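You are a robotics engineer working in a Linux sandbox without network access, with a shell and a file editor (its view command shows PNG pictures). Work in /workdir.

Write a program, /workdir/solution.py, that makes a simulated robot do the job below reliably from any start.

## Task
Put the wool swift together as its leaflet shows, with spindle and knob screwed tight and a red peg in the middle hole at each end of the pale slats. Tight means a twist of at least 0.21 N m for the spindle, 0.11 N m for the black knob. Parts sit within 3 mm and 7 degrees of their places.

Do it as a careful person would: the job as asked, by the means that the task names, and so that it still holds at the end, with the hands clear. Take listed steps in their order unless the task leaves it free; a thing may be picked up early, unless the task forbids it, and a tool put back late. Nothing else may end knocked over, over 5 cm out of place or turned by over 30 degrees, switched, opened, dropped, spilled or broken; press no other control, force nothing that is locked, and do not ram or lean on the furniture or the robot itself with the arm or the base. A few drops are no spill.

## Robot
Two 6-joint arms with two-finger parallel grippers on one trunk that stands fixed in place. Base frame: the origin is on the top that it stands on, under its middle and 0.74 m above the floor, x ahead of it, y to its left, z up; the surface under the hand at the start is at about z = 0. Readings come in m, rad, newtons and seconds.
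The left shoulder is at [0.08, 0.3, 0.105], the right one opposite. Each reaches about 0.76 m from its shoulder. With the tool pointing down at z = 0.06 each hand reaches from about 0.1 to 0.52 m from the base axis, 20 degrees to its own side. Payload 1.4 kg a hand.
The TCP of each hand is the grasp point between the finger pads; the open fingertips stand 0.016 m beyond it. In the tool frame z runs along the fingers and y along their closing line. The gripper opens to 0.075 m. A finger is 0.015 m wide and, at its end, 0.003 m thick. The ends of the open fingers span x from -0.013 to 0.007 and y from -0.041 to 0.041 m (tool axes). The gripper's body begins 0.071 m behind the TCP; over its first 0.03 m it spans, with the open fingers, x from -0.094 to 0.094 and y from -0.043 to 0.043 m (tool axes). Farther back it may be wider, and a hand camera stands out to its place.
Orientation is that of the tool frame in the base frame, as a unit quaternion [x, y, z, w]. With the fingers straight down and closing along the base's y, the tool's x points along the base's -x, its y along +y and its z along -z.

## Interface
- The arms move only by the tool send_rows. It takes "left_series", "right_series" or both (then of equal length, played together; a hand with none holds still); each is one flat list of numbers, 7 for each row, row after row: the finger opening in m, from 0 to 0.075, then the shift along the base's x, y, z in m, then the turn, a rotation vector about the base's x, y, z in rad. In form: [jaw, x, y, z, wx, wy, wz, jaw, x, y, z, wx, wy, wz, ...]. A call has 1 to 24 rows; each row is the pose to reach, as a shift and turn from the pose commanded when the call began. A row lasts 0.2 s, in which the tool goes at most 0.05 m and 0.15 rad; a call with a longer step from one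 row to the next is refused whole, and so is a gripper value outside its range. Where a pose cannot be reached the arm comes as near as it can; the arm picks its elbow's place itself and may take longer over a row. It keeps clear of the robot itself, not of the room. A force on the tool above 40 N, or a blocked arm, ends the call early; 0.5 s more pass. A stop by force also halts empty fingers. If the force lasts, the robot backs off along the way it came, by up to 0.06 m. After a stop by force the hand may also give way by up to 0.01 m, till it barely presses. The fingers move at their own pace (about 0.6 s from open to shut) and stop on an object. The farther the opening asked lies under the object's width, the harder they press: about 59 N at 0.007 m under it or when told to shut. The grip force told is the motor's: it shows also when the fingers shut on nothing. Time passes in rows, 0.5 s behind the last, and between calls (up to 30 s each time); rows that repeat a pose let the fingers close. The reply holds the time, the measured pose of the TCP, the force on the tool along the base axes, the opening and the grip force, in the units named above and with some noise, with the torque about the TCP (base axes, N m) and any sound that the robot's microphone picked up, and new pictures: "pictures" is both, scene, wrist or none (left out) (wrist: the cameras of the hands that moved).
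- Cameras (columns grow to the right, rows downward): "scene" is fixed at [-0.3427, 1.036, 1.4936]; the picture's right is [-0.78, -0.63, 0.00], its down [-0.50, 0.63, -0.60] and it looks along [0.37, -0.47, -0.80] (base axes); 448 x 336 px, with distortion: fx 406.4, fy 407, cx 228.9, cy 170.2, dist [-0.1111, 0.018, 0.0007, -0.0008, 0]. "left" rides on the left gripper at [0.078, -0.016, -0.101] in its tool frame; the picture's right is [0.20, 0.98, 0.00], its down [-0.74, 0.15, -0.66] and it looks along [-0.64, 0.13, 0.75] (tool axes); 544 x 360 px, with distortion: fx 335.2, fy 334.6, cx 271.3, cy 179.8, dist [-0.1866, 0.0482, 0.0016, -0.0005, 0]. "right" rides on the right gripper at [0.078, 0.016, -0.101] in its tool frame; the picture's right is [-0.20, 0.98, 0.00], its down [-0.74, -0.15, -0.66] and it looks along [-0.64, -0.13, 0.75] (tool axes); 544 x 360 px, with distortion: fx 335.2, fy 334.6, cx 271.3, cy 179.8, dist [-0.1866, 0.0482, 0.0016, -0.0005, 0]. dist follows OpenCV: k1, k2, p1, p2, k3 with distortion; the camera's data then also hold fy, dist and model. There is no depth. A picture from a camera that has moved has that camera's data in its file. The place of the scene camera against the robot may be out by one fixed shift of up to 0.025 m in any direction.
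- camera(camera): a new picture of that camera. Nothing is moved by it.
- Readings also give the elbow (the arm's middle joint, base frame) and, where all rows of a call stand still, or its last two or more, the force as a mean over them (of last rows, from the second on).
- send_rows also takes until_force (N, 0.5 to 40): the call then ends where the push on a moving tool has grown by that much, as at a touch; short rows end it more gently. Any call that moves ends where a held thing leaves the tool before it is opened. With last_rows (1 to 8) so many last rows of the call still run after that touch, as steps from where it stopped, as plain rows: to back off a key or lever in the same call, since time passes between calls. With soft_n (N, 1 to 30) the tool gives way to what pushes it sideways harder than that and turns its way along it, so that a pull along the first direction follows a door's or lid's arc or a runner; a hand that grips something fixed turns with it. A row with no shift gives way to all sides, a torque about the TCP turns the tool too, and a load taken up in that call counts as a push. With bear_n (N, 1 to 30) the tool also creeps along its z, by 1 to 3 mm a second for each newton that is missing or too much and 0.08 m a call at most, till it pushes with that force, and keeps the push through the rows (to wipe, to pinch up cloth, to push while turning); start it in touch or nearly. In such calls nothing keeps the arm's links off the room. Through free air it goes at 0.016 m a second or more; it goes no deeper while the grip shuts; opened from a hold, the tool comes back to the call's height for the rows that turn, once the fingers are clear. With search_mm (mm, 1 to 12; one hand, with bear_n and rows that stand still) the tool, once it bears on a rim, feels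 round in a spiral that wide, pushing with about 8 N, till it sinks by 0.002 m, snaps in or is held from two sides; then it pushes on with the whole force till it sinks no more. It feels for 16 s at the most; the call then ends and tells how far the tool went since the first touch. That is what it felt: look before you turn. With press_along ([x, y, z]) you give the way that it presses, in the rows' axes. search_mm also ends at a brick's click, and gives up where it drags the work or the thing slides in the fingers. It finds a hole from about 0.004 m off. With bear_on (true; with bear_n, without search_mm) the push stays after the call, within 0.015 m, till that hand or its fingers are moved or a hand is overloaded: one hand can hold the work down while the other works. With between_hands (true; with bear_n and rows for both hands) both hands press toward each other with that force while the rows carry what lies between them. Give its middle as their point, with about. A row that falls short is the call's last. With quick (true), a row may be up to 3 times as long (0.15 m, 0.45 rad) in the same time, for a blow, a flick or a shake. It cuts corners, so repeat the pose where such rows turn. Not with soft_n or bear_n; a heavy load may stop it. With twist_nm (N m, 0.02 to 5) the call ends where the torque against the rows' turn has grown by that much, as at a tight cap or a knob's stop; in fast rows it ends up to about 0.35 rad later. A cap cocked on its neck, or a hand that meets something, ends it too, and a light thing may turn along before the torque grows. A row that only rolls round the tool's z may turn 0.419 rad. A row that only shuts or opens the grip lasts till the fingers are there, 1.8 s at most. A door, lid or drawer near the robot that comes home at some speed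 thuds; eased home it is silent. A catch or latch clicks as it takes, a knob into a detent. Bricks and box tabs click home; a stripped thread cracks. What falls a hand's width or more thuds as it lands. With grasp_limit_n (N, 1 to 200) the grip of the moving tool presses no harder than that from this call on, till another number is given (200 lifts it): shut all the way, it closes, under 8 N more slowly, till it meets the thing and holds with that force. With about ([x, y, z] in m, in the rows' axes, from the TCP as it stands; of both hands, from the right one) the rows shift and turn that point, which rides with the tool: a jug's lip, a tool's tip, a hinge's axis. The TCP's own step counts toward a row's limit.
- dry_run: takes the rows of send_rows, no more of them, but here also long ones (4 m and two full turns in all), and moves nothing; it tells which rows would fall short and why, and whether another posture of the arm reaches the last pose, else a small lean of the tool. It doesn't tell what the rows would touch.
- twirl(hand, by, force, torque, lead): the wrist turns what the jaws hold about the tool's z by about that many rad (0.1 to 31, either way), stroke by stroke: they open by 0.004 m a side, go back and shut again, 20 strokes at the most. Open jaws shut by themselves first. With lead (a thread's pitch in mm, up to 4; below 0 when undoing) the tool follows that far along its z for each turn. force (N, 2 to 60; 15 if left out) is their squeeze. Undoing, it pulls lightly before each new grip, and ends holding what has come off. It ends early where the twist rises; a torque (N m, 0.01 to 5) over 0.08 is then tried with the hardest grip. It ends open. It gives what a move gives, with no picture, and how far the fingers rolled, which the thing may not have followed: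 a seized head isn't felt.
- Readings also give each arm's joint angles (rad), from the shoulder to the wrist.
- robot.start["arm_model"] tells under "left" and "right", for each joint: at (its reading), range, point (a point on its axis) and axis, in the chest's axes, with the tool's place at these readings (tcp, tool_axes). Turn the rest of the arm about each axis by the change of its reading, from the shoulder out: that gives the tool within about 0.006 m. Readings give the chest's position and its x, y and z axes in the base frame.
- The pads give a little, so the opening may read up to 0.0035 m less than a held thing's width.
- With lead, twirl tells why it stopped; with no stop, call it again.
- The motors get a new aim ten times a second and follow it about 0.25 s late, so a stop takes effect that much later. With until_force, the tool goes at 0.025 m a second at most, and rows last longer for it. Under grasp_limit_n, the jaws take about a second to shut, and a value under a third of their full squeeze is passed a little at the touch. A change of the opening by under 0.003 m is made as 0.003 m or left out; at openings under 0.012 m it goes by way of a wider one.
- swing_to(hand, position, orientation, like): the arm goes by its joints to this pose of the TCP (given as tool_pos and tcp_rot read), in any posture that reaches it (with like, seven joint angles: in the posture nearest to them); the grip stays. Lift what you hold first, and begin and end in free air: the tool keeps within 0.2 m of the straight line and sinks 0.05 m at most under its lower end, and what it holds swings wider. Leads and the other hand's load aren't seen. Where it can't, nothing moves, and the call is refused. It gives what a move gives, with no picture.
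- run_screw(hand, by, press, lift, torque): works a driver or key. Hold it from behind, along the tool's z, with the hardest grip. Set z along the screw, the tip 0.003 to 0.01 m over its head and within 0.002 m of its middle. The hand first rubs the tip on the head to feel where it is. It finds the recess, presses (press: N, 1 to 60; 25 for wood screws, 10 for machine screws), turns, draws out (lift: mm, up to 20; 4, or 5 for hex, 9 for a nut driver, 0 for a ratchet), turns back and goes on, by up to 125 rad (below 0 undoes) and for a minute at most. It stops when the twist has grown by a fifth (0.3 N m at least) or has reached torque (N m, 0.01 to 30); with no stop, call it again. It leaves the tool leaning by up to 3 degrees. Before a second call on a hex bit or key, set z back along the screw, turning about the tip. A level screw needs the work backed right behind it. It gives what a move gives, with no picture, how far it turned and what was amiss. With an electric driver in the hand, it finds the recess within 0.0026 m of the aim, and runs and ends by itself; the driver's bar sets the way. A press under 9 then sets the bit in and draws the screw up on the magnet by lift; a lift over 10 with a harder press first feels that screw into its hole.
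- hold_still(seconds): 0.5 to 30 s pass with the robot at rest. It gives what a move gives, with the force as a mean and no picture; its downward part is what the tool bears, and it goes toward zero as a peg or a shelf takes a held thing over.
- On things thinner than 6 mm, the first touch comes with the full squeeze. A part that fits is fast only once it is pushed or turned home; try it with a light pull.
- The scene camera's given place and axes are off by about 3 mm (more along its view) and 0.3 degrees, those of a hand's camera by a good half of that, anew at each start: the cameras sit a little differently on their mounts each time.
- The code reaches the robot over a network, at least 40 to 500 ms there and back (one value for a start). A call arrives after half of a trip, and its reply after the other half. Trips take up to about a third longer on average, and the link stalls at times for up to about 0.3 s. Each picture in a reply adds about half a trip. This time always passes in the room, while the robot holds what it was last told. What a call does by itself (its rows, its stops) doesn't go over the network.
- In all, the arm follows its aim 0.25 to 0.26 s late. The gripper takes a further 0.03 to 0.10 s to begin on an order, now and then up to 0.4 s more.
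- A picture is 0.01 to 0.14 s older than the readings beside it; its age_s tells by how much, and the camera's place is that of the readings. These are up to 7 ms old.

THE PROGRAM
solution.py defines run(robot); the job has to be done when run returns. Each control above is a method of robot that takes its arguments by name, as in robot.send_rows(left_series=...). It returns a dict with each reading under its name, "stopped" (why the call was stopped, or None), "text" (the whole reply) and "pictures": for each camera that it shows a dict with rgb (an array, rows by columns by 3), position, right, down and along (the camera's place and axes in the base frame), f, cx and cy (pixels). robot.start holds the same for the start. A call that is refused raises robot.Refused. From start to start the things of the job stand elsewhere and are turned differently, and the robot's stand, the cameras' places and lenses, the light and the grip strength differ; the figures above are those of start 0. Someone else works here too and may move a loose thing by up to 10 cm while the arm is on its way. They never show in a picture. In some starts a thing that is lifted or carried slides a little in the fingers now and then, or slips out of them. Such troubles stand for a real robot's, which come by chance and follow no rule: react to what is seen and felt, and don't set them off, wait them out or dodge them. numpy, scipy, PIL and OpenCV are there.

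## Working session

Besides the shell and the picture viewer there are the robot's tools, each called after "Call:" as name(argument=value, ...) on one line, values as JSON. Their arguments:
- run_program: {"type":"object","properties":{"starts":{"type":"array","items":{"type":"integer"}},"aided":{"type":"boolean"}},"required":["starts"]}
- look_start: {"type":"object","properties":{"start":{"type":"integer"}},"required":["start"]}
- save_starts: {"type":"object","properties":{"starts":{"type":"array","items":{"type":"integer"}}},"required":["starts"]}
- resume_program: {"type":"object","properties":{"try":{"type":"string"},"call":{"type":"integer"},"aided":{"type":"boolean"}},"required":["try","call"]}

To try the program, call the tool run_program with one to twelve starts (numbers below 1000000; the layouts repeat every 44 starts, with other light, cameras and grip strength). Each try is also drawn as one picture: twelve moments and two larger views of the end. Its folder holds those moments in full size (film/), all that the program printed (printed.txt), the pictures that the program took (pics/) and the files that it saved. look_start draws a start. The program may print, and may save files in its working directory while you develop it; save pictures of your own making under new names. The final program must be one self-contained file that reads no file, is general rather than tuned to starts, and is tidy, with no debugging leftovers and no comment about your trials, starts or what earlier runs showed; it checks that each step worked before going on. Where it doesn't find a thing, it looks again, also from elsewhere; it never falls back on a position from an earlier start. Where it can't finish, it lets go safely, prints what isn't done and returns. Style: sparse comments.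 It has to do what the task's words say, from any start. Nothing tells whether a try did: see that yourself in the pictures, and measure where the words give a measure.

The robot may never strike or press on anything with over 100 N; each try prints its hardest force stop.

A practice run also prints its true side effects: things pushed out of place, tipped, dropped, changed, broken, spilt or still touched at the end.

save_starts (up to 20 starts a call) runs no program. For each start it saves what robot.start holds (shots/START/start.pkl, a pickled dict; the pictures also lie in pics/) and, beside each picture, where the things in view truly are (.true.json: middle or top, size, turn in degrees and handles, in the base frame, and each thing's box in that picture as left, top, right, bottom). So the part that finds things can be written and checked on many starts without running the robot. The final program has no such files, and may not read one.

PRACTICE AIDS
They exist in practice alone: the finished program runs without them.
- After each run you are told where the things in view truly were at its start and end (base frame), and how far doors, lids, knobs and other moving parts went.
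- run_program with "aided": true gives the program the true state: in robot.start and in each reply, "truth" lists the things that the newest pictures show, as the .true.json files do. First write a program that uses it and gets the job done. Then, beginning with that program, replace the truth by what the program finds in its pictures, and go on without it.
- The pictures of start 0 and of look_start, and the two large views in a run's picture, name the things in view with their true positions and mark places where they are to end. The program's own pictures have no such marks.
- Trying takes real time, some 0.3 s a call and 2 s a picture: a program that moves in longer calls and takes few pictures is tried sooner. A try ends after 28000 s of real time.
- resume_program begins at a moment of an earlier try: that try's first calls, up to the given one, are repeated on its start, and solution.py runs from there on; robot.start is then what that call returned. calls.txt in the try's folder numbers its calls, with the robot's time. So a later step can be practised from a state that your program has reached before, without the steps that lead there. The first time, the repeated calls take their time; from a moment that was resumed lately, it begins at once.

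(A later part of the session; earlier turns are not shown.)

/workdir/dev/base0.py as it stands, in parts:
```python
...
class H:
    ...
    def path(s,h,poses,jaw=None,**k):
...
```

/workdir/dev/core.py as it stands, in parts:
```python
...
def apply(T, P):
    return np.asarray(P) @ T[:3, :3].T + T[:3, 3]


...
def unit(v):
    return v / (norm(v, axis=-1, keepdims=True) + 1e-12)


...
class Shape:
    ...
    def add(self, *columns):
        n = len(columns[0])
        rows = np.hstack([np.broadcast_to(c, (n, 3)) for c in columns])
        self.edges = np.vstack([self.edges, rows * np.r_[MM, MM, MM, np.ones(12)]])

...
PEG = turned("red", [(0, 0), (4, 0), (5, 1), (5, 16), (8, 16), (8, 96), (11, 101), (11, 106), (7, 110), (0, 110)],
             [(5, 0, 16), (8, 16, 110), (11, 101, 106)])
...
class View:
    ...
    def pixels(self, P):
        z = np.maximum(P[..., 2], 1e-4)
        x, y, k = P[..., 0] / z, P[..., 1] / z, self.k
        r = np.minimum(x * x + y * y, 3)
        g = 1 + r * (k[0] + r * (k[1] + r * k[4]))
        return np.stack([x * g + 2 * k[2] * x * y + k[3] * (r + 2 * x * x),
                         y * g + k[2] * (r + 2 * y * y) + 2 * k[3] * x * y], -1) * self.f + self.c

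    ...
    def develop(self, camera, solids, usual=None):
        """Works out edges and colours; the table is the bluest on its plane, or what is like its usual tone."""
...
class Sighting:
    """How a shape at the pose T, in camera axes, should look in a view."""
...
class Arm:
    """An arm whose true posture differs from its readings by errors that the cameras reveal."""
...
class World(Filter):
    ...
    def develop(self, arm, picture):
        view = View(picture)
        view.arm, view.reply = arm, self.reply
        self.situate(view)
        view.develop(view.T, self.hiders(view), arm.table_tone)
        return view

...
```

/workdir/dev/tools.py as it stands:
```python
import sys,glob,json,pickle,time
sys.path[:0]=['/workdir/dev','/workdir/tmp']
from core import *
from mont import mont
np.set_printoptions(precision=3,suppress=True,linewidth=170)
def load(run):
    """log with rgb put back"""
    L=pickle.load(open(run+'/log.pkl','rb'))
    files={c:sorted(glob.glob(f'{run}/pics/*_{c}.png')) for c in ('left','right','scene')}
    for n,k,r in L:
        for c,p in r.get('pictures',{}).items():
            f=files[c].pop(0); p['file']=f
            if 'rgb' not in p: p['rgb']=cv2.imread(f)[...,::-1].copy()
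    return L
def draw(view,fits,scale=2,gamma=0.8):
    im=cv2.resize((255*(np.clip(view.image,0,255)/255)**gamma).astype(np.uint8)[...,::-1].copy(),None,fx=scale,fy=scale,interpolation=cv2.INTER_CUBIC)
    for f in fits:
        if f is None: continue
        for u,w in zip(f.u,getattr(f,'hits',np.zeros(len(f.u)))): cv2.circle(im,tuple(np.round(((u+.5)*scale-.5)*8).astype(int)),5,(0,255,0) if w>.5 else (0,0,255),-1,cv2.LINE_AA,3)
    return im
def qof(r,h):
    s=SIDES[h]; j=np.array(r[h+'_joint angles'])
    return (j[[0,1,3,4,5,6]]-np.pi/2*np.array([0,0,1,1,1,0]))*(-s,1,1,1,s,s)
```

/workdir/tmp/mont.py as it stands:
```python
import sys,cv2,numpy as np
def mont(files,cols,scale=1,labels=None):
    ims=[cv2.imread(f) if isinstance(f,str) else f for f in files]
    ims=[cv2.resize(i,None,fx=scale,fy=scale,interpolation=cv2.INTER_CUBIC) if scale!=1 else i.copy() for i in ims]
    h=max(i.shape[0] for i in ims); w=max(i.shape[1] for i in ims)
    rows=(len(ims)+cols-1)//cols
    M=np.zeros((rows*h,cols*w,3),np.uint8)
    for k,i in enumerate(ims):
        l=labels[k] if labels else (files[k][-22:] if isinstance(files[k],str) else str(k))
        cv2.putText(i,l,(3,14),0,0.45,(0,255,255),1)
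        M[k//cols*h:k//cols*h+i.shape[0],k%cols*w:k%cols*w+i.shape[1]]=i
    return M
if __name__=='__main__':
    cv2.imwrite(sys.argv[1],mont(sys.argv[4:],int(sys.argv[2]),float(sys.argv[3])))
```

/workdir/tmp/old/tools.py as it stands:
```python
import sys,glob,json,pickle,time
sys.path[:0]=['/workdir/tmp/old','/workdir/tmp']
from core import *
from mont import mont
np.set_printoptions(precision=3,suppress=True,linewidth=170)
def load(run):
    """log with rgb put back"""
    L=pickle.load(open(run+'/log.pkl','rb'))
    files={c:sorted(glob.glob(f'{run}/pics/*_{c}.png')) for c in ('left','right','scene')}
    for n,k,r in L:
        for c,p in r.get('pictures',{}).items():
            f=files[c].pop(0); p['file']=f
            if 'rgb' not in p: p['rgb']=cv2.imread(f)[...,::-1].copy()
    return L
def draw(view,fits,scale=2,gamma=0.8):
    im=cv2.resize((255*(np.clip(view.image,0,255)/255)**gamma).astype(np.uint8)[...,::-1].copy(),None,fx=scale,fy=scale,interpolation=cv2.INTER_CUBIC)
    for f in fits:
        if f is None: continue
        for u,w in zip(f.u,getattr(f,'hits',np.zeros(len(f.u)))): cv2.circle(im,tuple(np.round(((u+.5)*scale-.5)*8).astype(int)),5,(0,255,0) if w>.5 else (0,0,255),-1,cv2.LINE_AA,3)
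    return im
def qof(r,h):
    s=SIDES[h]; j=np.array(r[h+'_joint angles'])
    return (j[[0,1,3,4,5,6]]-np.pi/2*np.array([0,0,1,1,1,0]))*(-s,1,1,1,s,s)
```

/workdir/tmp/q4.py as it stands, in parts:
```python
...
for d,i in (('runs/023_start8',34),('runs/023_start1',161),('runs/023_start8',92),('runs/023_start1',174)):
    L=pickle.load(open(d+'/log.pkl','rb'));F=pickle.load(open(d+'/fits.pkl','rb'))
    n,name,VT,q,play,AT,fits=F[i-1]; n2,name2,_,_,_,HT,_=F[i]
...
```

View /workdir/tmp/a.png

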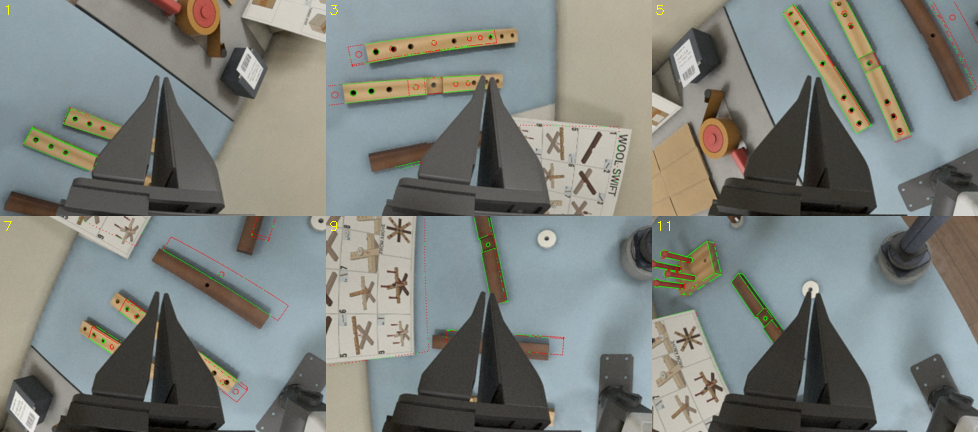

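```bash
cd /workdir && cat > tmp/ck.py <<'E'
import sys; sys.path.insert(0,'/workdir/dev')
from tools import *
import core,gzip
SHAPES={k:v for k,v in vars(core).items() if isinstance(v,Shape)}
class U(pickle.Unpickler):
    def persistent_load(s,p): return {'shape':SHAPES,'class':vars(core),'robot':{'':None},'none':{'':None}}[p[0]][p[1]]
    def find_class(s,m,n): return getattr(core,n) if m=='<run_path>' else super().find_class(m,n)
def ck(run,n=None):
    fs=sorted(glob.glob(run+'/ck_*.pkl'),key=lambda f:int(f.split('ck_')[1][:-4]))
    return U(open(fs[-1] if n is None else f'{run}/ck_{n}.pkl','rb')).load()[1]
def wl(run,n):
    name,pic,w=U(gzip.open(f'{run}/w{n:04d}.gz')).load()
    pic['rgb']=cv2.imdecode(pic['rgb'],1); w.reply=None
    arm=next(a for a in w.arms if a.name==name)
    return w,w.develop(arm,pic)
if __name__=='__main__':
    np.set_printoptions(precision=0,suppress=True,linewidth=220,formatter={'float':lambda x:f'{x:4.0f}'})
    E=[];S=[]
    print(Arm.SPREAD[:36]*1000)
    for run in ['025_start%d'%s for s in (3,5,8,12,13,32)]+['023_start1','023_start21','023_start8']:
        w=ck('runs/'+run).world
        for a in w.arms:
            E.append(a.errors[:36]*1000); S.append(np.sqrt(np.diag(w.P)[a.at][:36])*1000); print(E[-1],run[4:],a.name[0])
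    print('mean'); print(np.mean(E,0)); print('rms');print(np.sqrt(np.mean(np.square(E),0))); print('sd');print(np.mean(S,0))
E
python3 tmp/ck.py
```

```text
[   2    2    2    9    9    9    7    7    7   40   40   40    5    5    5    5    5    5    0    2    2   10   15   10    2    0    2    2    2    3    3    1    1    2    2    5]
[  -8    1    2    0  -21   -3   -2   12    4  -46    1   49   -0   -4    1    1    1    3    0    2   -1   -1   10    1   -3   -0   -0   -0   -0    0    1   -0   -0    0   -1    2] start3 l
[ -22    0    3   -3  -19   -3   -2   12    3  -95    1   26    1    6    2   -1    6   -1    0    1    2   -1   21   -1   -2   -0    0    0   -0    0   -0    1    0   -0    2   -1] start3 r
[  -4    3    0    0  -22    1    1   10    0  -25   -9   47    2    1    3    1   -4    1    0    2    2    5   10    0   -3   -0   -0    0   -1   -0   -0   -0   -1   -1    0   -0] start5 l
[ -15   -1    1   -7  -17   -6   -4    9   -1  -63   20   11    3    6    3    4    2   -1    0    1    0   10    2    0   -3   -0   -0   -0   -1   -1    3    0    0    1   -1    0] start5 r
[  16    6   -0   -2  -19   -5   -3    9   13   42  -13   32    0    1   -1    1   -2    1    0    1    1   11   12    0   -3   -1   -0   -0   -1   -1    0   -0   -0    0   -1    2] start8 l
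[   7   -2   -2   -3  -15   -1   -1    5   -2   34   -5  -42   -2   -1    4    1   -2    1    0    1    1    2    8   -0   -1   -0    1   -1   -3   -1   -0    1    0   -2   -1   -3] start8 r
[   4    3   -2   -0   -8   -2   -1    5   -8   21    0   11    3    4    1   -1    2    0    0    1   -1    8   20    0   -3   -1   -0   -0   -1   -0    0   -0   -0   -0   -0    0] start12 l
[   6    1   -1    4   -8    5    3    3   -2   25  -29  -19    0    6    4    3   -0    0    0    1    0    8   15    0   -3   -1   -0   -0   -1   -0   -0    1   -0   -1   -0    2] start12 r
[   4    5   -1    0   -4   -4   -2    2  -10   19   -3   45    0    3    2   -0   -2    1    0    1    0    9    5    0   -3   -1   -0   -0   -1    0    0   -0   -0   -0    0    0] start13 l
[  -7    1    2   -1  -13    0    0    6    3  -34  -14  -12   -1    3    2    5   -3   -1    0    1    1    9    5   -1   -3   -1   -0   -0   -0   -0   -0   -0   -0    0   -1    0] start13 r
[  -6    7    2    6   -7   -0   -0    1    2  -28  -18   76   -0    5    2    6    0    0    0    0    1    5   13   -0   -3   -0   -0   -0   -1   -0    0    0    0   -0   -0   -0] start32 l
[  14   -2   -2   -3  -13    2    1   19   -4   63   -8  -48    1    9    2    8   -2    1    0   -1    2   14   11   -0   -3   -1   -1   -1   -1    0    2   -1   -0   -1    5   -4] start32 r
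[  -3    3    1    4  -24    6    3   16    0  -22  -36  -24    0   -0    2   -1   -1    2    0    1    1    8   15    1   -3    0   -0   -0   -1   -0   -3    0   -0    0    2    3] start1 l
[   3    3   -1    3  -21    4    2    7    1    9  -24   23    5    5    4   -1   -2    1    0    2    0    3    8    0   -3   -0    1    1   -0   -0   -2   -0    0    0   -0    1] start1 r
[  14    9   -2   -5   -4    2    1    3    9   40  -45   68    2  -14  -14  -11    1   -1    0   -3    1    1   10    0   -4    1    1    2   -1    1   -0    0    0    1    1    2] start21 l
[   9    3   -1  -16   -1    1    1   -4    1   42  -16   -2   -4    3   -2    0   -3    2    0   -0    1   16   10   -0   -4   -1   -1   -2   -1   -0    0    0    0    0    0    1] start21 r
[  14    6   -3   -2  -19   -6   -3    2    3   49  -11   32   -0   -3   -3   -1   -2    1    0    1    3    6   14    1   -2   -1   -1   -0    0    0   -2   -3   -1    1    1   -0] start8 l
[   6   -3    2   -5  -10    2    1    2    5   24  -14  -48    1    9    7    4    3    2    0    2    2    2  -13   -0   -1   -0    0   -1   -2   -0   -0   -0   -0    0    0   -0] start8 r
mean
[   2    2   -0   -2  -14   -0   -0    7    1    3  -12   12    1    2    1    1   -0    1    0    1    1    6   10    0   -3   -0   -0   -0   -1   -0   -0   -0   -0    0    0    0]
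rms
[  10    4    2    5   15    3    2    9    5   43   19   39    2    6    4    4    2    1    0    1    1    8   12    0    3    1    1    1    1    1    1    1    0    1    1    2]
sd
[   1    1    1    1    1    6    6    3    4    2    1    2    2    3    2    2    4    1    0    1    1    3   10   10    0    0    0    0    0    1    2    1    1    1    2    3]
```

```bash
cd /workdir && for s in 3 5 12 13 32; do echo "== $s"; ./dbg 025_start$s "DONE knob" 110 | grep "TROUBLE\|DONE\|placed\|square" | cut -d' ' -f1- | tr '\n' '|' | sed 's/TROUBLE the //g; s/placed peg //g; s/  */ /g'; echo; done
```

```text
== 3
1101 DONE knob|1131 [-0.7 -1.4 0.08] 3.4126 61.3162|1131 DONE peg|1152 [-0.82 1.17 -1.96] 0.3849 -59.1145|1152 DONE peg|1155 peg is not where it was|1193 [-0.67 -0.46 -1.5 ] 1.133 -157.2832|1193 DONE peg|1231 [ 0.39 -3.01 -2.02] 0.2373 121.0545|1231 peg does not sit right|1264 [-0.36 -0.18 -4.81] 0.4464 127.306|1264 peg does not sit right|1293 [-2.73 0.97 -2.13] 0.6909 139.4687|1293 peg does not sit right|1301 peg is not where it was|1337 left hand cannot reach that far|1361 left hand cannot reach that far|1366 TROUBLE there is no place to put the peg down|1371 left hand cannot reach that far|
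== 5
644 DONE knob|678 [-1.32 2.78 0.57] 0.0876 -109.7478|678 peg does not sit right|738 peg does not go into its place|829 peg is not to be seen in its place|918 [0.98 0.8 0.06] 1.2852 -56.3814|918 DONE peg|925 peg is not where it was|967 [ 0.21 -0.32 0.07] 1.2029 52.7093|967 DONE peg|1026 [-1.36 2.28 -2.56] 0.0612 -122.4139|1026 peg does not sit right|1063 [ 0.29 1.25 -4.93] 0.375 -121.4944|1063 peg does not sit right|1106 [ 1.1 0.17 -0.98] 0.5127 115.6714|1106 DONE peg|1127 [0.55 0. 0.21] 1.8026 153.779|1127 DONE peg|1132 square -9.3882|1135 peg is not where it was|1139 square -9.4514|1143 peg is not where it was|1146 square -12.0011|1158 square -2.8971|
== 12
807 DONE knob|841 [ 0.94 0.36 -1.83] 0.7594 44.6576|841 DONE peg|873 [ 0.01 1.16 -1.74] 0.1231 -58.6823|873 DONE peg|896 [ 0.05 1.14 -0.09] 0.7964 60.4873|896 DONE peg|901 peg is not where it was|937 [ 0.47 0.08 -1.66] 0.4167 -32.0987|937 DONE peg|941 square -2.284|
== 13
730 DONE knob|757 [ 0.7 -1.12 -5.33] 1.0809 -170.3862|757 peg does not sit right|765 peg is not where it was|770 [-0.27 -0.4 -0.21] 1.5054 0.0099|770 DONE peg|799 [-0.74 -1.26 -4.92] 1.9708 142.8763|799 peg does not sit right|827 [ 1.75 0.25 -1.46] 1.0892 141.8032|827 DONE peg|856 [-0.47 1.78 -1.59] 0.6351 -31.1885|856 DONE peg|891 [-0.2 0.38 0.75] 1.3115 -5.5951|891 DONE peg|895 square 4.9227|908 square 0.5513|
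== 32
656 DONE knob|661 peg is not where it was|697 [-0.27 1.68 -3.25] 1.1363 168.3817|697 peg does not sit right|749 [-2.18 -0.76 -3.11] 2.6412 162.2245|749 peg does not sit right|779 [-1.75 7.7 -0.84] 2.6871 162.4552|779 peg does not sit right|813 [ 0.13 1.62 -2.41] 1.3069 173.2875|813 peg does not sit right|906 peg does not go into its place|912 TROUBLE there is no place to put the peg down|930 [-0.82 0.44 -1.85] 1.8681 -178.4669|930 DONE peg|933 peg is not where it was|977 [-2.21 0.9 -1.31] 1.4324 -127.04|977 peg does not sit right|1012 [-1.84 0.31 -2.84] 1.6131 -118.6213|1012 peg does not sit right|1047 [-0.1 -0.64 -0.7 ] 0.9836 113.7358|1047 DONE peg|1083 [ 0.5 0.16 -1.22] 0.4362 -69.8994|1083 DONE peg|1087 peg is not where it was|1121 [ 0.91 -0.03 -3. ] 1.9794 -134.0118|1121 peg does not sit right|1233 peg does not go into its place|1262 [-0.12 0.88 -3.67] 0.8844 -15.9581|1262 peg does not sit right|1301 [ 0.26 -0.1 -1.12] 0.2456 -106.1638|1301 DONE peg|1303 square -28.6135|1316 square -1.3535|
```

```bash
cd /workdir && ./dbg 025_start5 "^ *678 .*does not sit" 125 "^ *829 .*TROUBLE" | grep -v "^[0-9]* \(settle\)" | awk '$2!="align"||$3==0' | head -120
```

```text
678 TROUBLE the peg does not sit right
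679 fetch peg 5.2147 9.3979
679 hold right [-9.49 0. 63.15] 1.25 0.036
685 grip 0.0157 0.016
691 seen right [ 0.87 -1.06 32.33] [1.04 0.86 0.65]
691 align 0 1.75 [ 0.05 0.6 -0.15] 28
695 entry [-0.08 0.49 13.63] [-1.4 -2.3 0.7]
696 sink [ 0.75 2.63 14.83] [0.6 3.2 1.4]
697 wiggle [ 0.57 2.53 15.9 ] [1.1 2.5 0.6]
698 sink [ 0.86 2.32 14.47] [ 0.4 -0.1 0.5]
699 wiggle [ 2.38 2.88 15.85] [2.2 4.3 0.2]
700 sink [ 1.43 1.16 12.59] [2.1 3.6 0.4]
701 sink [ 1.83 2.6 11.17] [0.5 0.3 1.7]
702 seen right [-0.26 -2.02 15.79] [2.75 0.88 0.44]
704 seen right [ 0.69 1.13 20.84] [2.75 0.98 0.65]
704 align 0 2.67 [-1.37 -0.62 0.05] 8
707 entry [ 1.24 -0.13 12.84] [-0.9 -4.6 -0.1]
708 sink [ 1.33 2.99 13.63] [-0.3 3.3 1.3]
709 wiggle [ 0.63 2.51 15.3 ] [1.5 4.1 0.4]
710 sink [ 0.23 2.47 13.76] [ 0.5 0.7 -0.2]
711 wiggle [ 0.9 3.09 15.4 ] [1.2 3.5 0.5]
712 sink [ 0.37 1.75 13.14] [ 1.7 3.3 -0.6]
713 sink [ 0.79 2.88 12.1 ] [-0.2 0.2 2.7]
714 seen right [ 1.65 -3.94 8.42] [8.38 2.66 1.03]
716 seen right [-0.18 2.98 16.57] [2.95 1.03 0.51]
716 align 0 5.1 [-1.79 -2.42 0.19] 1
719 seen right [-0.5 -0.74 20.09] [2.89 1.07 0.62]
721 entry [ 0.01 0.06 13.67] [-1.5 -3.2 0.1]
722 sink [ 0.06 2.88 14.49] [ 0.3 -0.5 1.6]
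723 wiggle [-0.28 1.68 14.82] [1.7 4.8 0. ]
724 sink [ 0.42 0.98 11.53] [-1.4 0. 1.1]
725 sink [ 0.66 2.56 10.96] [-0.6 0.5 2.7]
726 wiggle [ 1.73 3.08 13.63] [1.1 4. 0.5]
727 sink [ 0.34 2.01 11.99] [ 1.5 3.3 -1. ]
728 seen right [ 0.67 -0.6 15.35] [3.32 0.97 0.46]
730 seen right [ 0.13 -0.56 20.2 ] [3.4 1.51 0.77]
730 align 0 0.79 [ 0.19 0.31 -0.05] 7
731 entry [ 0.38 -0.24 14.06] [ 0.2 -2.2 1.1]
732 sink [-0.39 1.97 13.17] [ 0.5 -0.5 1.7]
733 wiggle [-0.5 1.77 13.19] [ 1.8 3.6 -0.2]
734 sink [-0.34 0.96 9.73] [0.9 1.8 2.6]
735 sink [1.19 3.65 9.87] [ 1.2 -0.2 2.8]
736 wiggle [ 2.81 1.84 11.78] [1.4 5.1 0.3]
737 sink [ 1.93 1.57 10.73] [0.7 2.6 0.9]
738 seen right [-0.33 -9.27 10.22] [8.76 2.89 1.01]
738 TROUBLE the peg does not go into its place
750 fetch peg 4.6066 inf
750 hold right [-10. 0. 70.01] 1.57 0.036
754 v153 r peg:130,0.66,0.8,1
758 grip 0.0157 0.016
765 seen right [ 1.91 2.37 20.33] [9.59 4.71 2.09]
765 align 0 5.3 [-2.97 -0.93 0.1 ] 7
768 seen right [-0.44 0.1 23.98] [9.45 4.65 2.07]
770 entry [-0.33 -0.22 12.85] [-0.6 -2.4 1.3]
771 sink [ 0.41 2.75 11.22] [-0.5 -0.6 2.8]
772 wiggle [0.33 1.38 9.99] [0.9 2.6 0. ]
773 sink [ 1.15 1.87 10.44] [0.3 0.3 1.4]
774 wiggle [ 2.16 2.24 10.47] [ 1.2 2.3 -0.3]
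775 sink [0.95 1.44 9.06] [ 1.5 2.9 -0.6]
776 seen right [ 0.37 -1.66 8.87] [9.83 4.83 2.11]
778 seen right [-0.24 -0.87 14.21] [9.77 4.86 2.09]
778 align 0 1.72 [ 0.73 0.65 -0.03] -3
782 entry [-0.51 0.3 11.47] [-0.4 -1.9 1.6]
783 sink [1.99 0.6 8.7 ] [0.1 0.8 2. ]
784 sink [ 1.13 -0.25 6.5 ] [0.1 0.9 2.6]
785 wiggle [0.78 0.55 7.78] [ 0.8 4. -0.8]
786 sink [0.56 0.41 5.51] [ 0.8 -0.3 2.6]
787 sink [0.69 1.22 5.02] [-0.5 -1.3 3.3]
788 wiggle [0.87 0.57 7.31] [ 1.1 4.1 -1.3]
789 sink [0.52 0.59 4.99] [ 0. -0.2 2.7]
790 sink [0.88 1.31 5.21] [-0.3 -0.2 2.3]
791 seen right [-1.58 22.1 10.42] [7.63 4.69 1.21]
793 seen right [ 0.26 -0.23 19.99] [7.76 4.46 1.67]
793 align 0 0.7 [-0.1 0.17 -0.03] 7
794 entry [ 0.28 -0.33 15.69] [ 1.2 -1.5 2. ]
795 sink [-0.2 -0.3 14.37] [ 0. -0.5 1.7]
796 wiggle [-0.66 -1.08 16.13] [ 1.1 3.8 -0.8]
797 sink [-0.46 -0.71 15.12] [-1.2 -2.8 0.7]
798 wiggle [ 1.75 -2.37 13.41] [ 0.7 5. -1.2]
799 sink [ 0.95 -1.45 11.08] [-1.1 -5. 0.4]
800 sink [ 1.2 -0.45 8.44] [-0.3 -5.2 2.1]
801 seen right [-1.77 17.77 7.89] [7.56 4.83 1.28]
803 seen right [-1.2 -2.41 24.57] [7.54 4.41 1.43]
803 align 0 4.13 [ 2.55 -0.02 -0.11] 14
807 seen right [-0.54 0.08 20.41] [7.49 4.46 1.53]
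808 entry [-0.54 0.29 14.84] [-0.6 -0.1 1.1]
809 sink [ 0.59 -1.84 6.92] [ 1. -0.6 1.8]
810 sink [-1.49 0.62 -2.22] [ 0.5 -0.9 1.6]
811 seen right [ 1.75 -16.07 -4.08] [0.95 0.55 0.61]
814 v166 r !peg:95,0.45,0.0,0
818 watch right 1.8984 [ 0.32 0.84 -0.44] 0.3577
819 v167 r !peg:103,0.32,0.1,0 kno:78,0.75,0.7,4
823 watch right 1.8952 [ 0.32 0.84 -0.44] 0.3587
824 v168 r !peg:103,0.34,0.1,0
828 watch right 2.1656 [ 0.09 0.89 -0.44] 0.4346
829 v169 r !peg:107,0.39,0.1,0 kno:79,0.73,0.7,1
829 TROUBLE the peg is not to be seen in its place
```

```bash
cd /workdir && cat > tmp/ms.py <<'E'
# mate statistics: ms.py RUNPREFIX [name]
import sys,glob,re
for d in sorted(glob.glob(f'/workdir/runs/{sys.argv[1]}*')):
    out=[];cur=None
    for l in open(d+'/dbg.txt'):
        w=l.split(); 
        if len(w)<3: continue
        if w[2]=='fetch': name=w[3]
        if w[2]=='hold': cur=dict(n=w[0],t=int(w[1]),name=name,arm=w[3][0],pitch=w[-2],e=0,w=0,eye=set(),sd=None)
        if not cur: continue
        if w[2]=='seen':
            cur['eye'].add(w[3][0]); last=re.findall(r'\[([^\]]*)\]',l)[1].split()
        if w[2]=='entry':
            cur['e']+=1; cur['sd']=cur['sd'] or last
        if w[2]=='wiggle': cur['w']+=1
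        if w[2] in('placed','TROUBLE','stroke') and cur['e']:
            if len(sys.argv)<3 or cur['name']==sys.argv[2]:
                out.append(f"{cur['n']}:{cur['name'][:3]},{cur['arm']}{float(cur['pitch']):.1f},{'2' if len(cur['eye'])>1 else '1'}eye,e{cur['e']}w{cur['w']},sd{float(cur['sd'][0]):.1f}/{float(cur['sd'][1]):.1f}"+('!' if w[2]=='TROUBLE' else ''))
            cur=None
    print(d.split('/')[-1],' '.join(out))
E
python3 tmp/ms.py 025 peg; python3 tmp/ms.py 025 | tr ' ' '\n' | grep -v peg | tr '\n' ' ' | sed 's/025_/\n/g'
```

```text
025_start12 807:peg,r1.1,2eye,e1w0,sd0.3/0.2 841:peg,l1.1,2eye,e1w0,sd0.2/0.2 873:peg,r1.1,1eye,e1w0,sd0.8/0.4 906:peg,r-0.7,2eye,e1w0,sd0.3/0.5
025_start13 730:peg,r-0.7,1eye,e1w0,sd0.7/0.4 770:peg,r-0.4,1eye,e1w0,sd0.2/0.2 801:peg,l-0.7,1eye,e1w0,sd0.7/0.3 827:peg,r1.1,1eye,e1w0,sd0.7/0.4 856:peg,r-0.6,2eye,e1w0,sd0.5/0.4
025_start22 
025_start3 1101:peg,r1.1,2eye,e1w0,sd0.3/0.2 1131:peg,r1.1,1eye,e1w0,sd1.0/0.2 1160:peg,r-0.6,2eye,e1w0,sd0.8/0.3 1193:peg,r1.1,2eye,e1w1,sd0.3/0.2 1232:peg,l-0.6,2eye,e1w0,sd0.4/0.2 1265:peg,l1.1,2eye,e1w0,sd0.5/0.2 1309:peg,l-0.7,2eye,e1w0,sd0.3/0.8!
025_start32 666:peg,r-0.6,2eye,e1w0,sd0.2/1.1 698:peg,l-0.6,2eye,e2w2,sd0.9/0.4 750:peg,l1.1,2eye,e1w0,sd0.1/0.2 780:peg,l1.2,2eye,e1w0,sd0.3/0.3 814:peg,l-0.7,2eye,e4w8,sd0.8/0.6! 944:peg,r-0.6,2eye,e1w0,sd0.2/0.9 978:peg,r-0.6,2eye,e1w0,sd0.2/0.8 1013:peg,r-0.6,2eye,e1w0,sd0.8/0.3 1047:peg,r-0.4,2eye,e1w0,sd0.6/0.4 1092:peg,r-0.4,2eye,e1w0,sd0.2/0.2 1122:peg,r-0.6,2eye,e4w8,sd0.2/0.4! 1263:peg,r-0.7,2eye,e1w0,sd0.8/0.3
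025_start43 
025_start5 644:peg,r1.1,1eye,e1w0,sd0.6/0.6 679:peg,r1.2,1eye,e4w8,sd1.0/0.9! 750:peg,r1.6,1eye,e4w6,sd9.4/4.7! 863:peg,r1.1,1eye,e2w3,sd0.8/0.4 930:peg,l-0.4,2eye,e1w1,sd0.2/0.2 967:peg,r1.1,2eye,e2w2,sd0.4/0.3 1027:peg,l-0.6,2eye,e1w0,sd0.2/0.2 1064:peg,l-0.6,2eye,e1w0,sd0.2/0.2 1106:peg,r1.1,1eye,e1w0,sd0.5/0.6
025_start8 

start12 38:cro,l0.0,2eye,e1w0,sd0.2/0.2 73:spi,r-0.8,2eye,e1w0,sd0.4/0.4 274:dis,l0.2,2eye,e1w0,sd0.3/0.3 302:low,l0.4,2eye,e1w0,sd0.3/0.3 333:upp,l0.2,2eye,e1w0,sd0.2/0.2 363:dis,l0.2,2eye,e1w0,sd0.2/0.2 389:kno,l0.2,2eye,e1w0,sd0.3/0.4 
start13 47:cro,l0.4,2eye,e1w0,sd0.2/0.2 75:spi,l-1.0,2eye,e1w1,sd0.3/0.2 222:dis,l0.2,2eye,e1w0,sd0.2/0.3 255:low,l0.2,2eye,e1w0,sd0.2/0.3 284:upp,l0.2,2eye,e1w0,sd0.2/0.2 315:dis,r0.4,2eye,e1w0,sd0.3/0.2 346:kno,r0.4,1eye,e1w0,sd0.5/0.4 
start22 47:cro,l0.2,2eye,e2w2,sd0.3/0.3 106:cro,l0.0,1eye,e2w4,sd0.3/0.3 156:spi,r1.2,2eye,e2w2,sd1.5/0.4! 
start3 65:cro,l0.2,2eye,e3w4,sd0.2/0.2 145:spi,r1.2,2eye,e1w0,sd0.5/0.2 268:dis,r0.4,2eye,e1w0,sd0.3/0.2 305:low,l0.4,2eye,e1w0,sd0.5/0.3 335:upp,l0.2,2eye,e1w0,sd0.2/0.2 366:dis,r0.4,1eye,e1w0,sd0.2/0.5 394:kno,r0.4,2eye,e1w0,sd0.3/0.3 
start32 38:cro,l0.2,2eye,e1w0,sd0.1/0.1 83:spi,r1.0,2eye,e1w0,sd0.5/0.2 200:dis,r0.2,2eye,e1w0,sd0.2/0.2 229:low,l0.6,1eye,e1w0,sd0.6/0.4 259:upp,l0.4,2eye,e1w0,sd0.2/0.1 288:dis,r0.6,2eye,e1w0,sd0.3/0.2 324:kno,r0.2,2eye,e1w0,sd0.3/0.3 
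start43  
start5 39:cro,l0.0,2eye,e1w0,sd0.1/0.3 75:spi,l0.5,2eye,e1w0,sd0.2/0.2 217:dis,l0.2,2eye,e1w0,sd0.2/0.2 247:low,l0.2,2eye,e1w0,sd0.2/0.3 280:upp,l0.4,2eye,e2w3,sd0.2/0.2 330:dis,l0.4,2eye,e1w0,sd0.4/0.4 379:kno,l0.2,2eye,e1w0,sd0.2/0.3 
start8 41:cro,l0.0,2eye,e2w2,sd0.1/0.2 130:spi,l-0.8,2eye,e1w1,sd0.2/0.2 272:dis,l0.2,2eye,e1w1,sd0.3/0.2 302:low,l0.2,2eye,e1w0,sd0.3/0.3 342:upp,l0.4,2eye,e1w0,sd0.1/0.2 376:upp,l0.0,2eye,e1w0,sd0.1/0.2 406:dis,l0.2,2eye,e1w0,sd0.2/0.2 
```

```bash
cd /workdir && ./dbg 025_start32 "^ *814 .*fetch" 125 "^ *906 .*TROUBLE" | grep -v "^[0-9]* \(settle\|wiggle\)" | awk '$2!="align"' | head -64;  grep -n " v[0-9]* " runs/025_start32/dbg.txt | awk -F'[: ]+' '{print}' | sed 's/^[0-9]*: *//' | awk '$1>=820&&$1<=870{printf "%s:%s%s ",$1,$3,$4}'
```

```text
814 fetch peg 1.8 inf
814 hold left [ 1.29 0. 56.53] -0.7 0.036
819 v180 l Mpeg:95,0.81,0.6,4
821 v181 l Mpeg:52,0.82,0.8,3
825 grip 0.0157 0.016
827 v182 l low:81,1.00,1.0,17 peg:59,0.72,0.7,5
829 v183 l kno:61,0.72,0.6,0 peg:60,0.65,0.7,0
831 watch right 1.689 [ 0.09 0.89 -0.44] 0.2642
833 v184 r Mpeg:121,0.87,0.8,10 kno:76,0.71,0.8,0
833 seen right [-4.12 0.55 27.28] [1. 0.67 0.63]
834 v185 l !peg:56,0.27,0.3,14 kno:57,0.68,0.6,0
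834 seen left [-4.04 0.56 27.32] [1. 0.67 0.62]
837 v186 r kno:78,0.71,0.8,0
837 seen right [-0.24 0.55 20.85] [0.89 0.64 0.51]
838 v187 l !peg:57,0.39,0.4,17 kno:53,0.63,0.7,0
838 seen left [-0.54 0.24 20.43] [0.82 0.59 0.44]
843 entry [-0.35 1. 17.95] [-0.5 0. 1.1]
844 sink [ 1.39 -0.44 15.77] [ 4.2 0. -0.6]
845 sink [ 1.95 -0.73 9.98] [-1.8 0.5 1.3]
846 sink [ 4.02 -1.37 6.68] [-0.7 0.8 3.4]
848 sink [ 2.85 -0.92 7.58] [1.8 0.2 2.8]
850 sink [ 2.03 -0.47 8.04] [-0.1 0.6 1.6]
851 v188 r low:196,0.96,1.0,21 kno:81,0.71,0.8,0
851 seen right [-1.72 0.3 15.64] [0.99 0.67 0.44]
852 v189 l !peg:87,0.19,0.6,1 kno:54,0.64,0.7,1
852 seen left [-1.68 0.38 15.5 ] [0.82 0.56 0.37]
854 v190 r Mlow:199,0.97,0.9,21 kno:81,0.70,0.8,1
854 seen right [-0.6 -1.34 15.17] [0.9 0.61 0.44]
855 v191 l !peg:87,0.21,0.7,1 kno:65,0.70,0.7,0
855 seen left [-0.28 -1.24 15.43] [0.75 0.5 0.36]
858 entry [ 0.68 -0.95 12.63] [-3.7 -0.8 0.5]
859 sink [ 0.73 -1.39 11.34] [0.3 0.7 1.6]
861 sink [ 1.16 -0.52 9.52] [2.9 0. 1.3]
862 sink [ 2.86 -1.46 7.45] [0.4 0.4 3.2]
864 sink [ 2.46 -1.06 8.26] [1.1 0.1 1.9]
865 v192 r low:195,0.96,0.9,22 kno:81,0.71,0.7,1
865 seen right [-1.02 1.94 15.86] [0.95 0.65 0.42]
866 v193 l !peg:86,0.25,0.7,3 kno:58,0.63,0.8,1
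866 seen left [-0.92 2.03 15.72] [0.77 0.52 0.35]
868 v194 r Mlow:198,0.97,0.9,21 kno:81,0.72,0.8,3
868 seen right [-2.18 0.1 14.9 ] [0.91 0.62 0.44]
869 v195 l !peg:86,0.17,0.7,6 kno:70,0.71,0.7,0
869 seen left [-1.75 0.08 15.22] [0.75 0.49 0.35]
873 v196 r kno:81,0.72,0.8,0
873 seen right [ 0.52 -0.01 21.55] [0.75 0.49 0.37]
874 v197 l !peg:90,0.16,0.6,2 kno:69,0.67,0.6,0
874 seen left [ 1.18 0.58 21.96] [0.69 0.47 0.31]
876 entry [ 0.23 0.19 15.99] [-1.5 0.3 0.8]
877 sink [ 0.17 -0.93 13.77] [ 4.7 0.3 -0.8]
878 sink [ 1.45 -0.48 8.84] [ 0.3 -0.2 2. ]
879 sink [ 2.22 -1.27 6.61] [ 0.9 -0.6 3.8]
881 sink [ 1.99 -1.32 7.3 ] [ 4.6 -0.6 2.2]
883 sink [ 1.51 -1.28 7.9 ] [ 0.4 -0.4 1.5]
884 v198 r low:202,0.95,1.0,20 kno:81,0.68,0.7,0 dis:41,0.75,0.5,1
884 seen right [ 0.37 0.76 14.63] [0.91 0.64 0.38]
885 v199 l !peg:87,0.17,0.7,7 kno:58,0.63,0.7,1
885 seen left [ 0.33 0.78 14.53] [0.74 0.51 0.33]
887 v200 r Mlow:200,0.97,0.9,20 kno:81,0.71,0.7,1
887 seen right [ 0.27 -1.63 15.92] [0.85 0.6 0.41]
888 v201 l !peg:97,0.16,0.5,0 kno:79,0.73,0.7,0
888 seen left [ 0.21 -1.65 15.93] [0.7 0.47 0.33]
894 v202 r kno:81,0.67,0.8,0
894 seen right [-0.45 0.89 22.28] [0.71 0.48 0.36]
895 v203 l !dis:75,0.79,0.4,0 !peg:88,0.21,0.6,7 kno:77,0.71,0.7,0
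821:v181l 827:v182l 829:v183l 833:v184r 834:v185l 837:v186r 838:v187l 851:v188r 852:v189l 854:v190r 855:v191l 865:v192r 866:v193l 868:v194r 869:v195l 
```

```bash
cd /workdir && ./vw 025_start32 2 0.95 186 187 188 189
```

```text
(no output)
```

View /workdir/tmp/a.png

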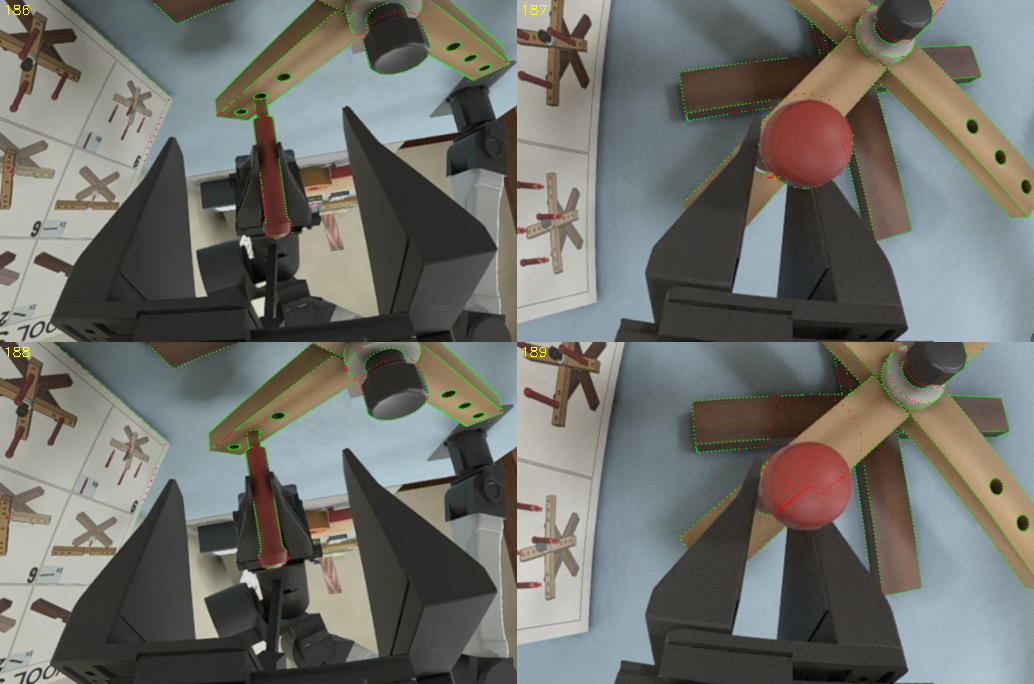

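```bash
cd /workdir && for x in "12 896 901" "5 918 925" "32 656 661" "32 930 933" "13 37 47" "3 1152 1155"; do set -- $x; echo "== $x"; awk -v a=$2 -v b=$3 '$1>=a&&$1<=b' runs/025_start$1/dbg.txt | grep -v "None $\|CHECK\|placed\|DONE\|lea\[" | sed 's/  */ /g' | cut -c1-170; done; grep -n -B6 "cannot be taken" runs/025_start8/dbg.txt | cut -c1-170
```

```text
== 12 896 901
896 1286 v144 r kno:84,0.71,0.5,2
896 1286 fetch peg 1.3016 inf
896 1286 hold right [ 1.05 0. 56.71] -0.55 0.036
897 1293 < send_rows None head pan, tilt: [0.291, 1.119]
898 1296 < send_rows None head pan, tilt: [0.291, 1.119]
899 1296 v145 r 
900 1297 < send_rows None head pan, tilt: [0.291, 1.119]
901 1297 v146 r !peg:44,0.38,0.5,4
901 1297 TROUBLE the peg is not where it was
== 5 918 925
918 1715 v187 r peg:113,0.80,0.9,17
918 1715 fetch peg 1.3325 inf
918 1715 hold left [ 1.05 0. 56.71] -0.55 0.036
923 1737 v188 l Mpeg:69,0.84,0.6,3 peg:53,0.56,0.7,3
925 1739 v189 l !peg:62,0.43,0.5,0
925 1739 TROUBLE the peg is not where it was
== 32 656 661
656 1071 v122 r 
656 1071 fetch peg 1.5416 inf
656 1071 hold right [ 1.05 0. 43.71] -0.55 0.036
659 1083 v123 r peg:90,0.71,0.7,3
661 1085 v124 r peg:105,0.56,0.5,1 !peg:65,0.26,0.7,4 !peg:51,0.66,0.2,0
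661 1085 TROUBLE the peg is not where it was
== 32 930 933
930 1535 v212 l Mpeg:97,0.79,0.5,6
930 1535 fetch peg 1.2912 inf
930 1535 hold right [ 0.78 0. 43.84] -0.4 0.036
933 1543 v213 r peg:122,0.72,0.6,3 !peg:79,0.47,0.5,1
933 1543 TROUBLE the peg is not where it was
== 13 37 47
 37 84 v17 l 
 37 84 fetch cross slat 0.184 inf
 37 84 hold left [33. 0. 18.5] 0.0 0.054
 39 87 v18 l !cro:131,0.01,0.0,0
 39 87 followed cross slat [342.53 143.1 0. ]
 39 87 v19 l 
 39 87 TROUBLE the cross slat is not where it was
 40 89 fetch cross slat 0.2008 inf
 40 89 hold left [30.91 0. 19.29] 0.2 0.054
 42 91 v20 l !cro:136,0.33,0.3,0
 42 91 TROUBLE the cross slat is not where it was
 44 95 watch left 1.1093 [ 0.61 -0.25 -0.75] 0.3402
 45 95 v21 l 
 45 95 search cross slat True [249.56 180.1 0. ] [ 0. -0. 1.] [np.float64(3.8), np.float64(3.1)]
 46 100 watch left 1.1146 [ 0.39 0.52 -0.75] 0.2191
 47 100 v22 l upp:69,0.73,1.0,0
 47 100 search cross slat True [250.03 180.73 0. ] [ 0. -0. 1.] [np.float64(6.6), np.float64(3.1)]
 47 100 v23 l upp:69,0.71,1.0,0
 47 100 fetch cross slat 0.5425 inf
 47 100 hold left [28.52 0. 19.59] 0.4 0.054
== 3 1152 1155
1152 2062 v163 r upp:126,0.74,0.9,1 kno:45,0.73,0.9,7
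1152 2062 fetch peg 2.3947 inf
1152 2062 hold right [ 1.29 0. 43.53] -0.7 0.036
1155 2075 v164 r !peg:90,0.46,0.4,7
1155 2075 TROUBLE the peg is not where it was
126-114   208 settle [ 0.78  1.15 -0.5 ]
127-115   210 grip 0.0365 0.04
128-117   212 v48 l 
129-119   215 v49 l 
130-124   221 v50 l 
131-124   221 fetch spindle inf inf
132:124   221 TROUBLE the spindle cannot be taken to its place
```

```bash
cd /workdir && python3 - <<'E'
import sys; sys.path.insert(0,'tmp')
import cv2; from mont import mont
L=[(12,146),(5,189),(32,124),(32,213),(3,164),(13,20)]
cv2.imwrite('tmp/a.png',mont([cv2.resize(cv2.imread(f'runs/025_start{s}/v{n:03d}.jpg'),None,fx=.42,fy=.42,interpolation=cv2.INTER_AREA) for s,n in L],3,labels=[f'{s}/{n}' for s,n in L]))
E
./dbg 025_start8 "DONE cross" 150 "^ *135 " | head -30
```

```text
107 DONE cross slat
107 bas[205,108,-1] low[365,528,0] upp[357,623,0] spi[265,-123,12] kno[160,-287,0] dis[202,-51,0] dis[363,119,0] peg[364,-148,9] peg[394,-96,10] peg[4
114 settle [ 0.78 1.15 -0.5 ]
114 settle [ 0.78 1.15 -0.5 ]
115 grip 0.0365 0.04
124 fetch spindle inf inf
124 TROUBLE the spindle cannot be taken to its place
127 watch right 1.2607 [ 0.4 0.52 -0.75] 0.3372
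128 search spindle True [ 261.98 -117.63 16. ] [-1. -0. -0.] [(2.4)]
129 watch right 1.1318 [-0.4 0.52 -0.75] 0.2222
130 v52 r !peg:58,0.31,0.6,4
130 search spindle True [ 261.98 -117.64 16. ] [-1. -0. -0.] [(3.7)]
130 v53 r !peg:58,0.28,0.6,3
130 fetch spindle 5.2786 6.8006
130 hold left [ 6.01 0. 63.28] -0.85 0.021
135 v54 l Mpeg:109,0.91,1.0,1 kno:56,0.70,0.9,0
```

View /workdir/tmp/a.png

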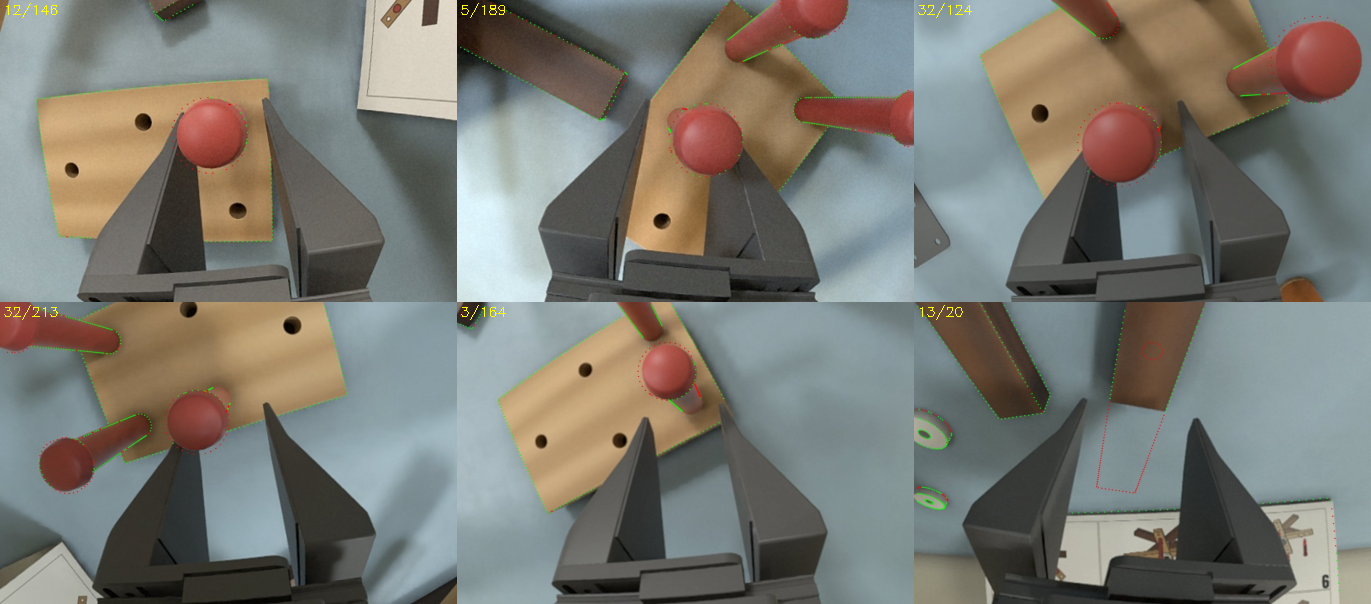

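```bash
cd /workdir && cat > tmp/ph.py <<'E'
import sys; sys.path.insert(0,'tmp')
from ck import *
# unwrap close peg heads: show crops with the model outline
out=[];cands=[]
for run in ['runs/025_start%d'%s for s in (12,13,32,5,3)]:
    F=pickle.load(open(run+'/fits.pkl','rb'))
    for n,arm,T,q,play,armT,fits in F:
        for name,ok,fT,info in fits:
            if name=='peg' and ok and n>22:
                h=apply(fT,Z*0.103); c=abs(unit(h)@fT[:3,2])
                if abs(h[0]/h[2])<0.6 and abs(h[1]/h[2])<0.4: cands.append((norm(h),c,run,n,fT))
for lo,hi in ((0,.3),(.3,.6),(.6,.85),(.85,1)):
    last=None;k=0
    for d,c,run,n,fT in sorted([x for x in cands if lo<=x[1]<hi],key=lambda x:x[0]):
        if last==run: continue
        last=run; w,view=wl(run,n)
        s=Sighting(view,PEG,fT,view.hand[:0]); u0=view.pixels(apply(fT,Z*0.101)); r=0.019*335/d; S=110/r
        M=np.array([[S,0,110-S*u0[0]],[0,S,110-S*u0[1]]])
        im=cv2.warpAffine(np.clip(view.image*1.2,0,255).astype(np.uint8)[...,::-1].copy(),M,(220,220),flags=cv2.INTER_CUBIC)
        for u in s.u: cv2.circle(im,tuple(np.round(M@np.r_[u,1]).astype(int)),1,(0,255,0),-1)
        cv2.putText(im,f'{d*1000:.0f} {c:.2f}',(3,14),0,.45,(255,255,0)); out.append(im); k+=1
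        if k==4: break
cv2.imwrite('tmp/a.png',mont(out,4))
E
python3 tmp/ph.py
```

```text
(no output)
```

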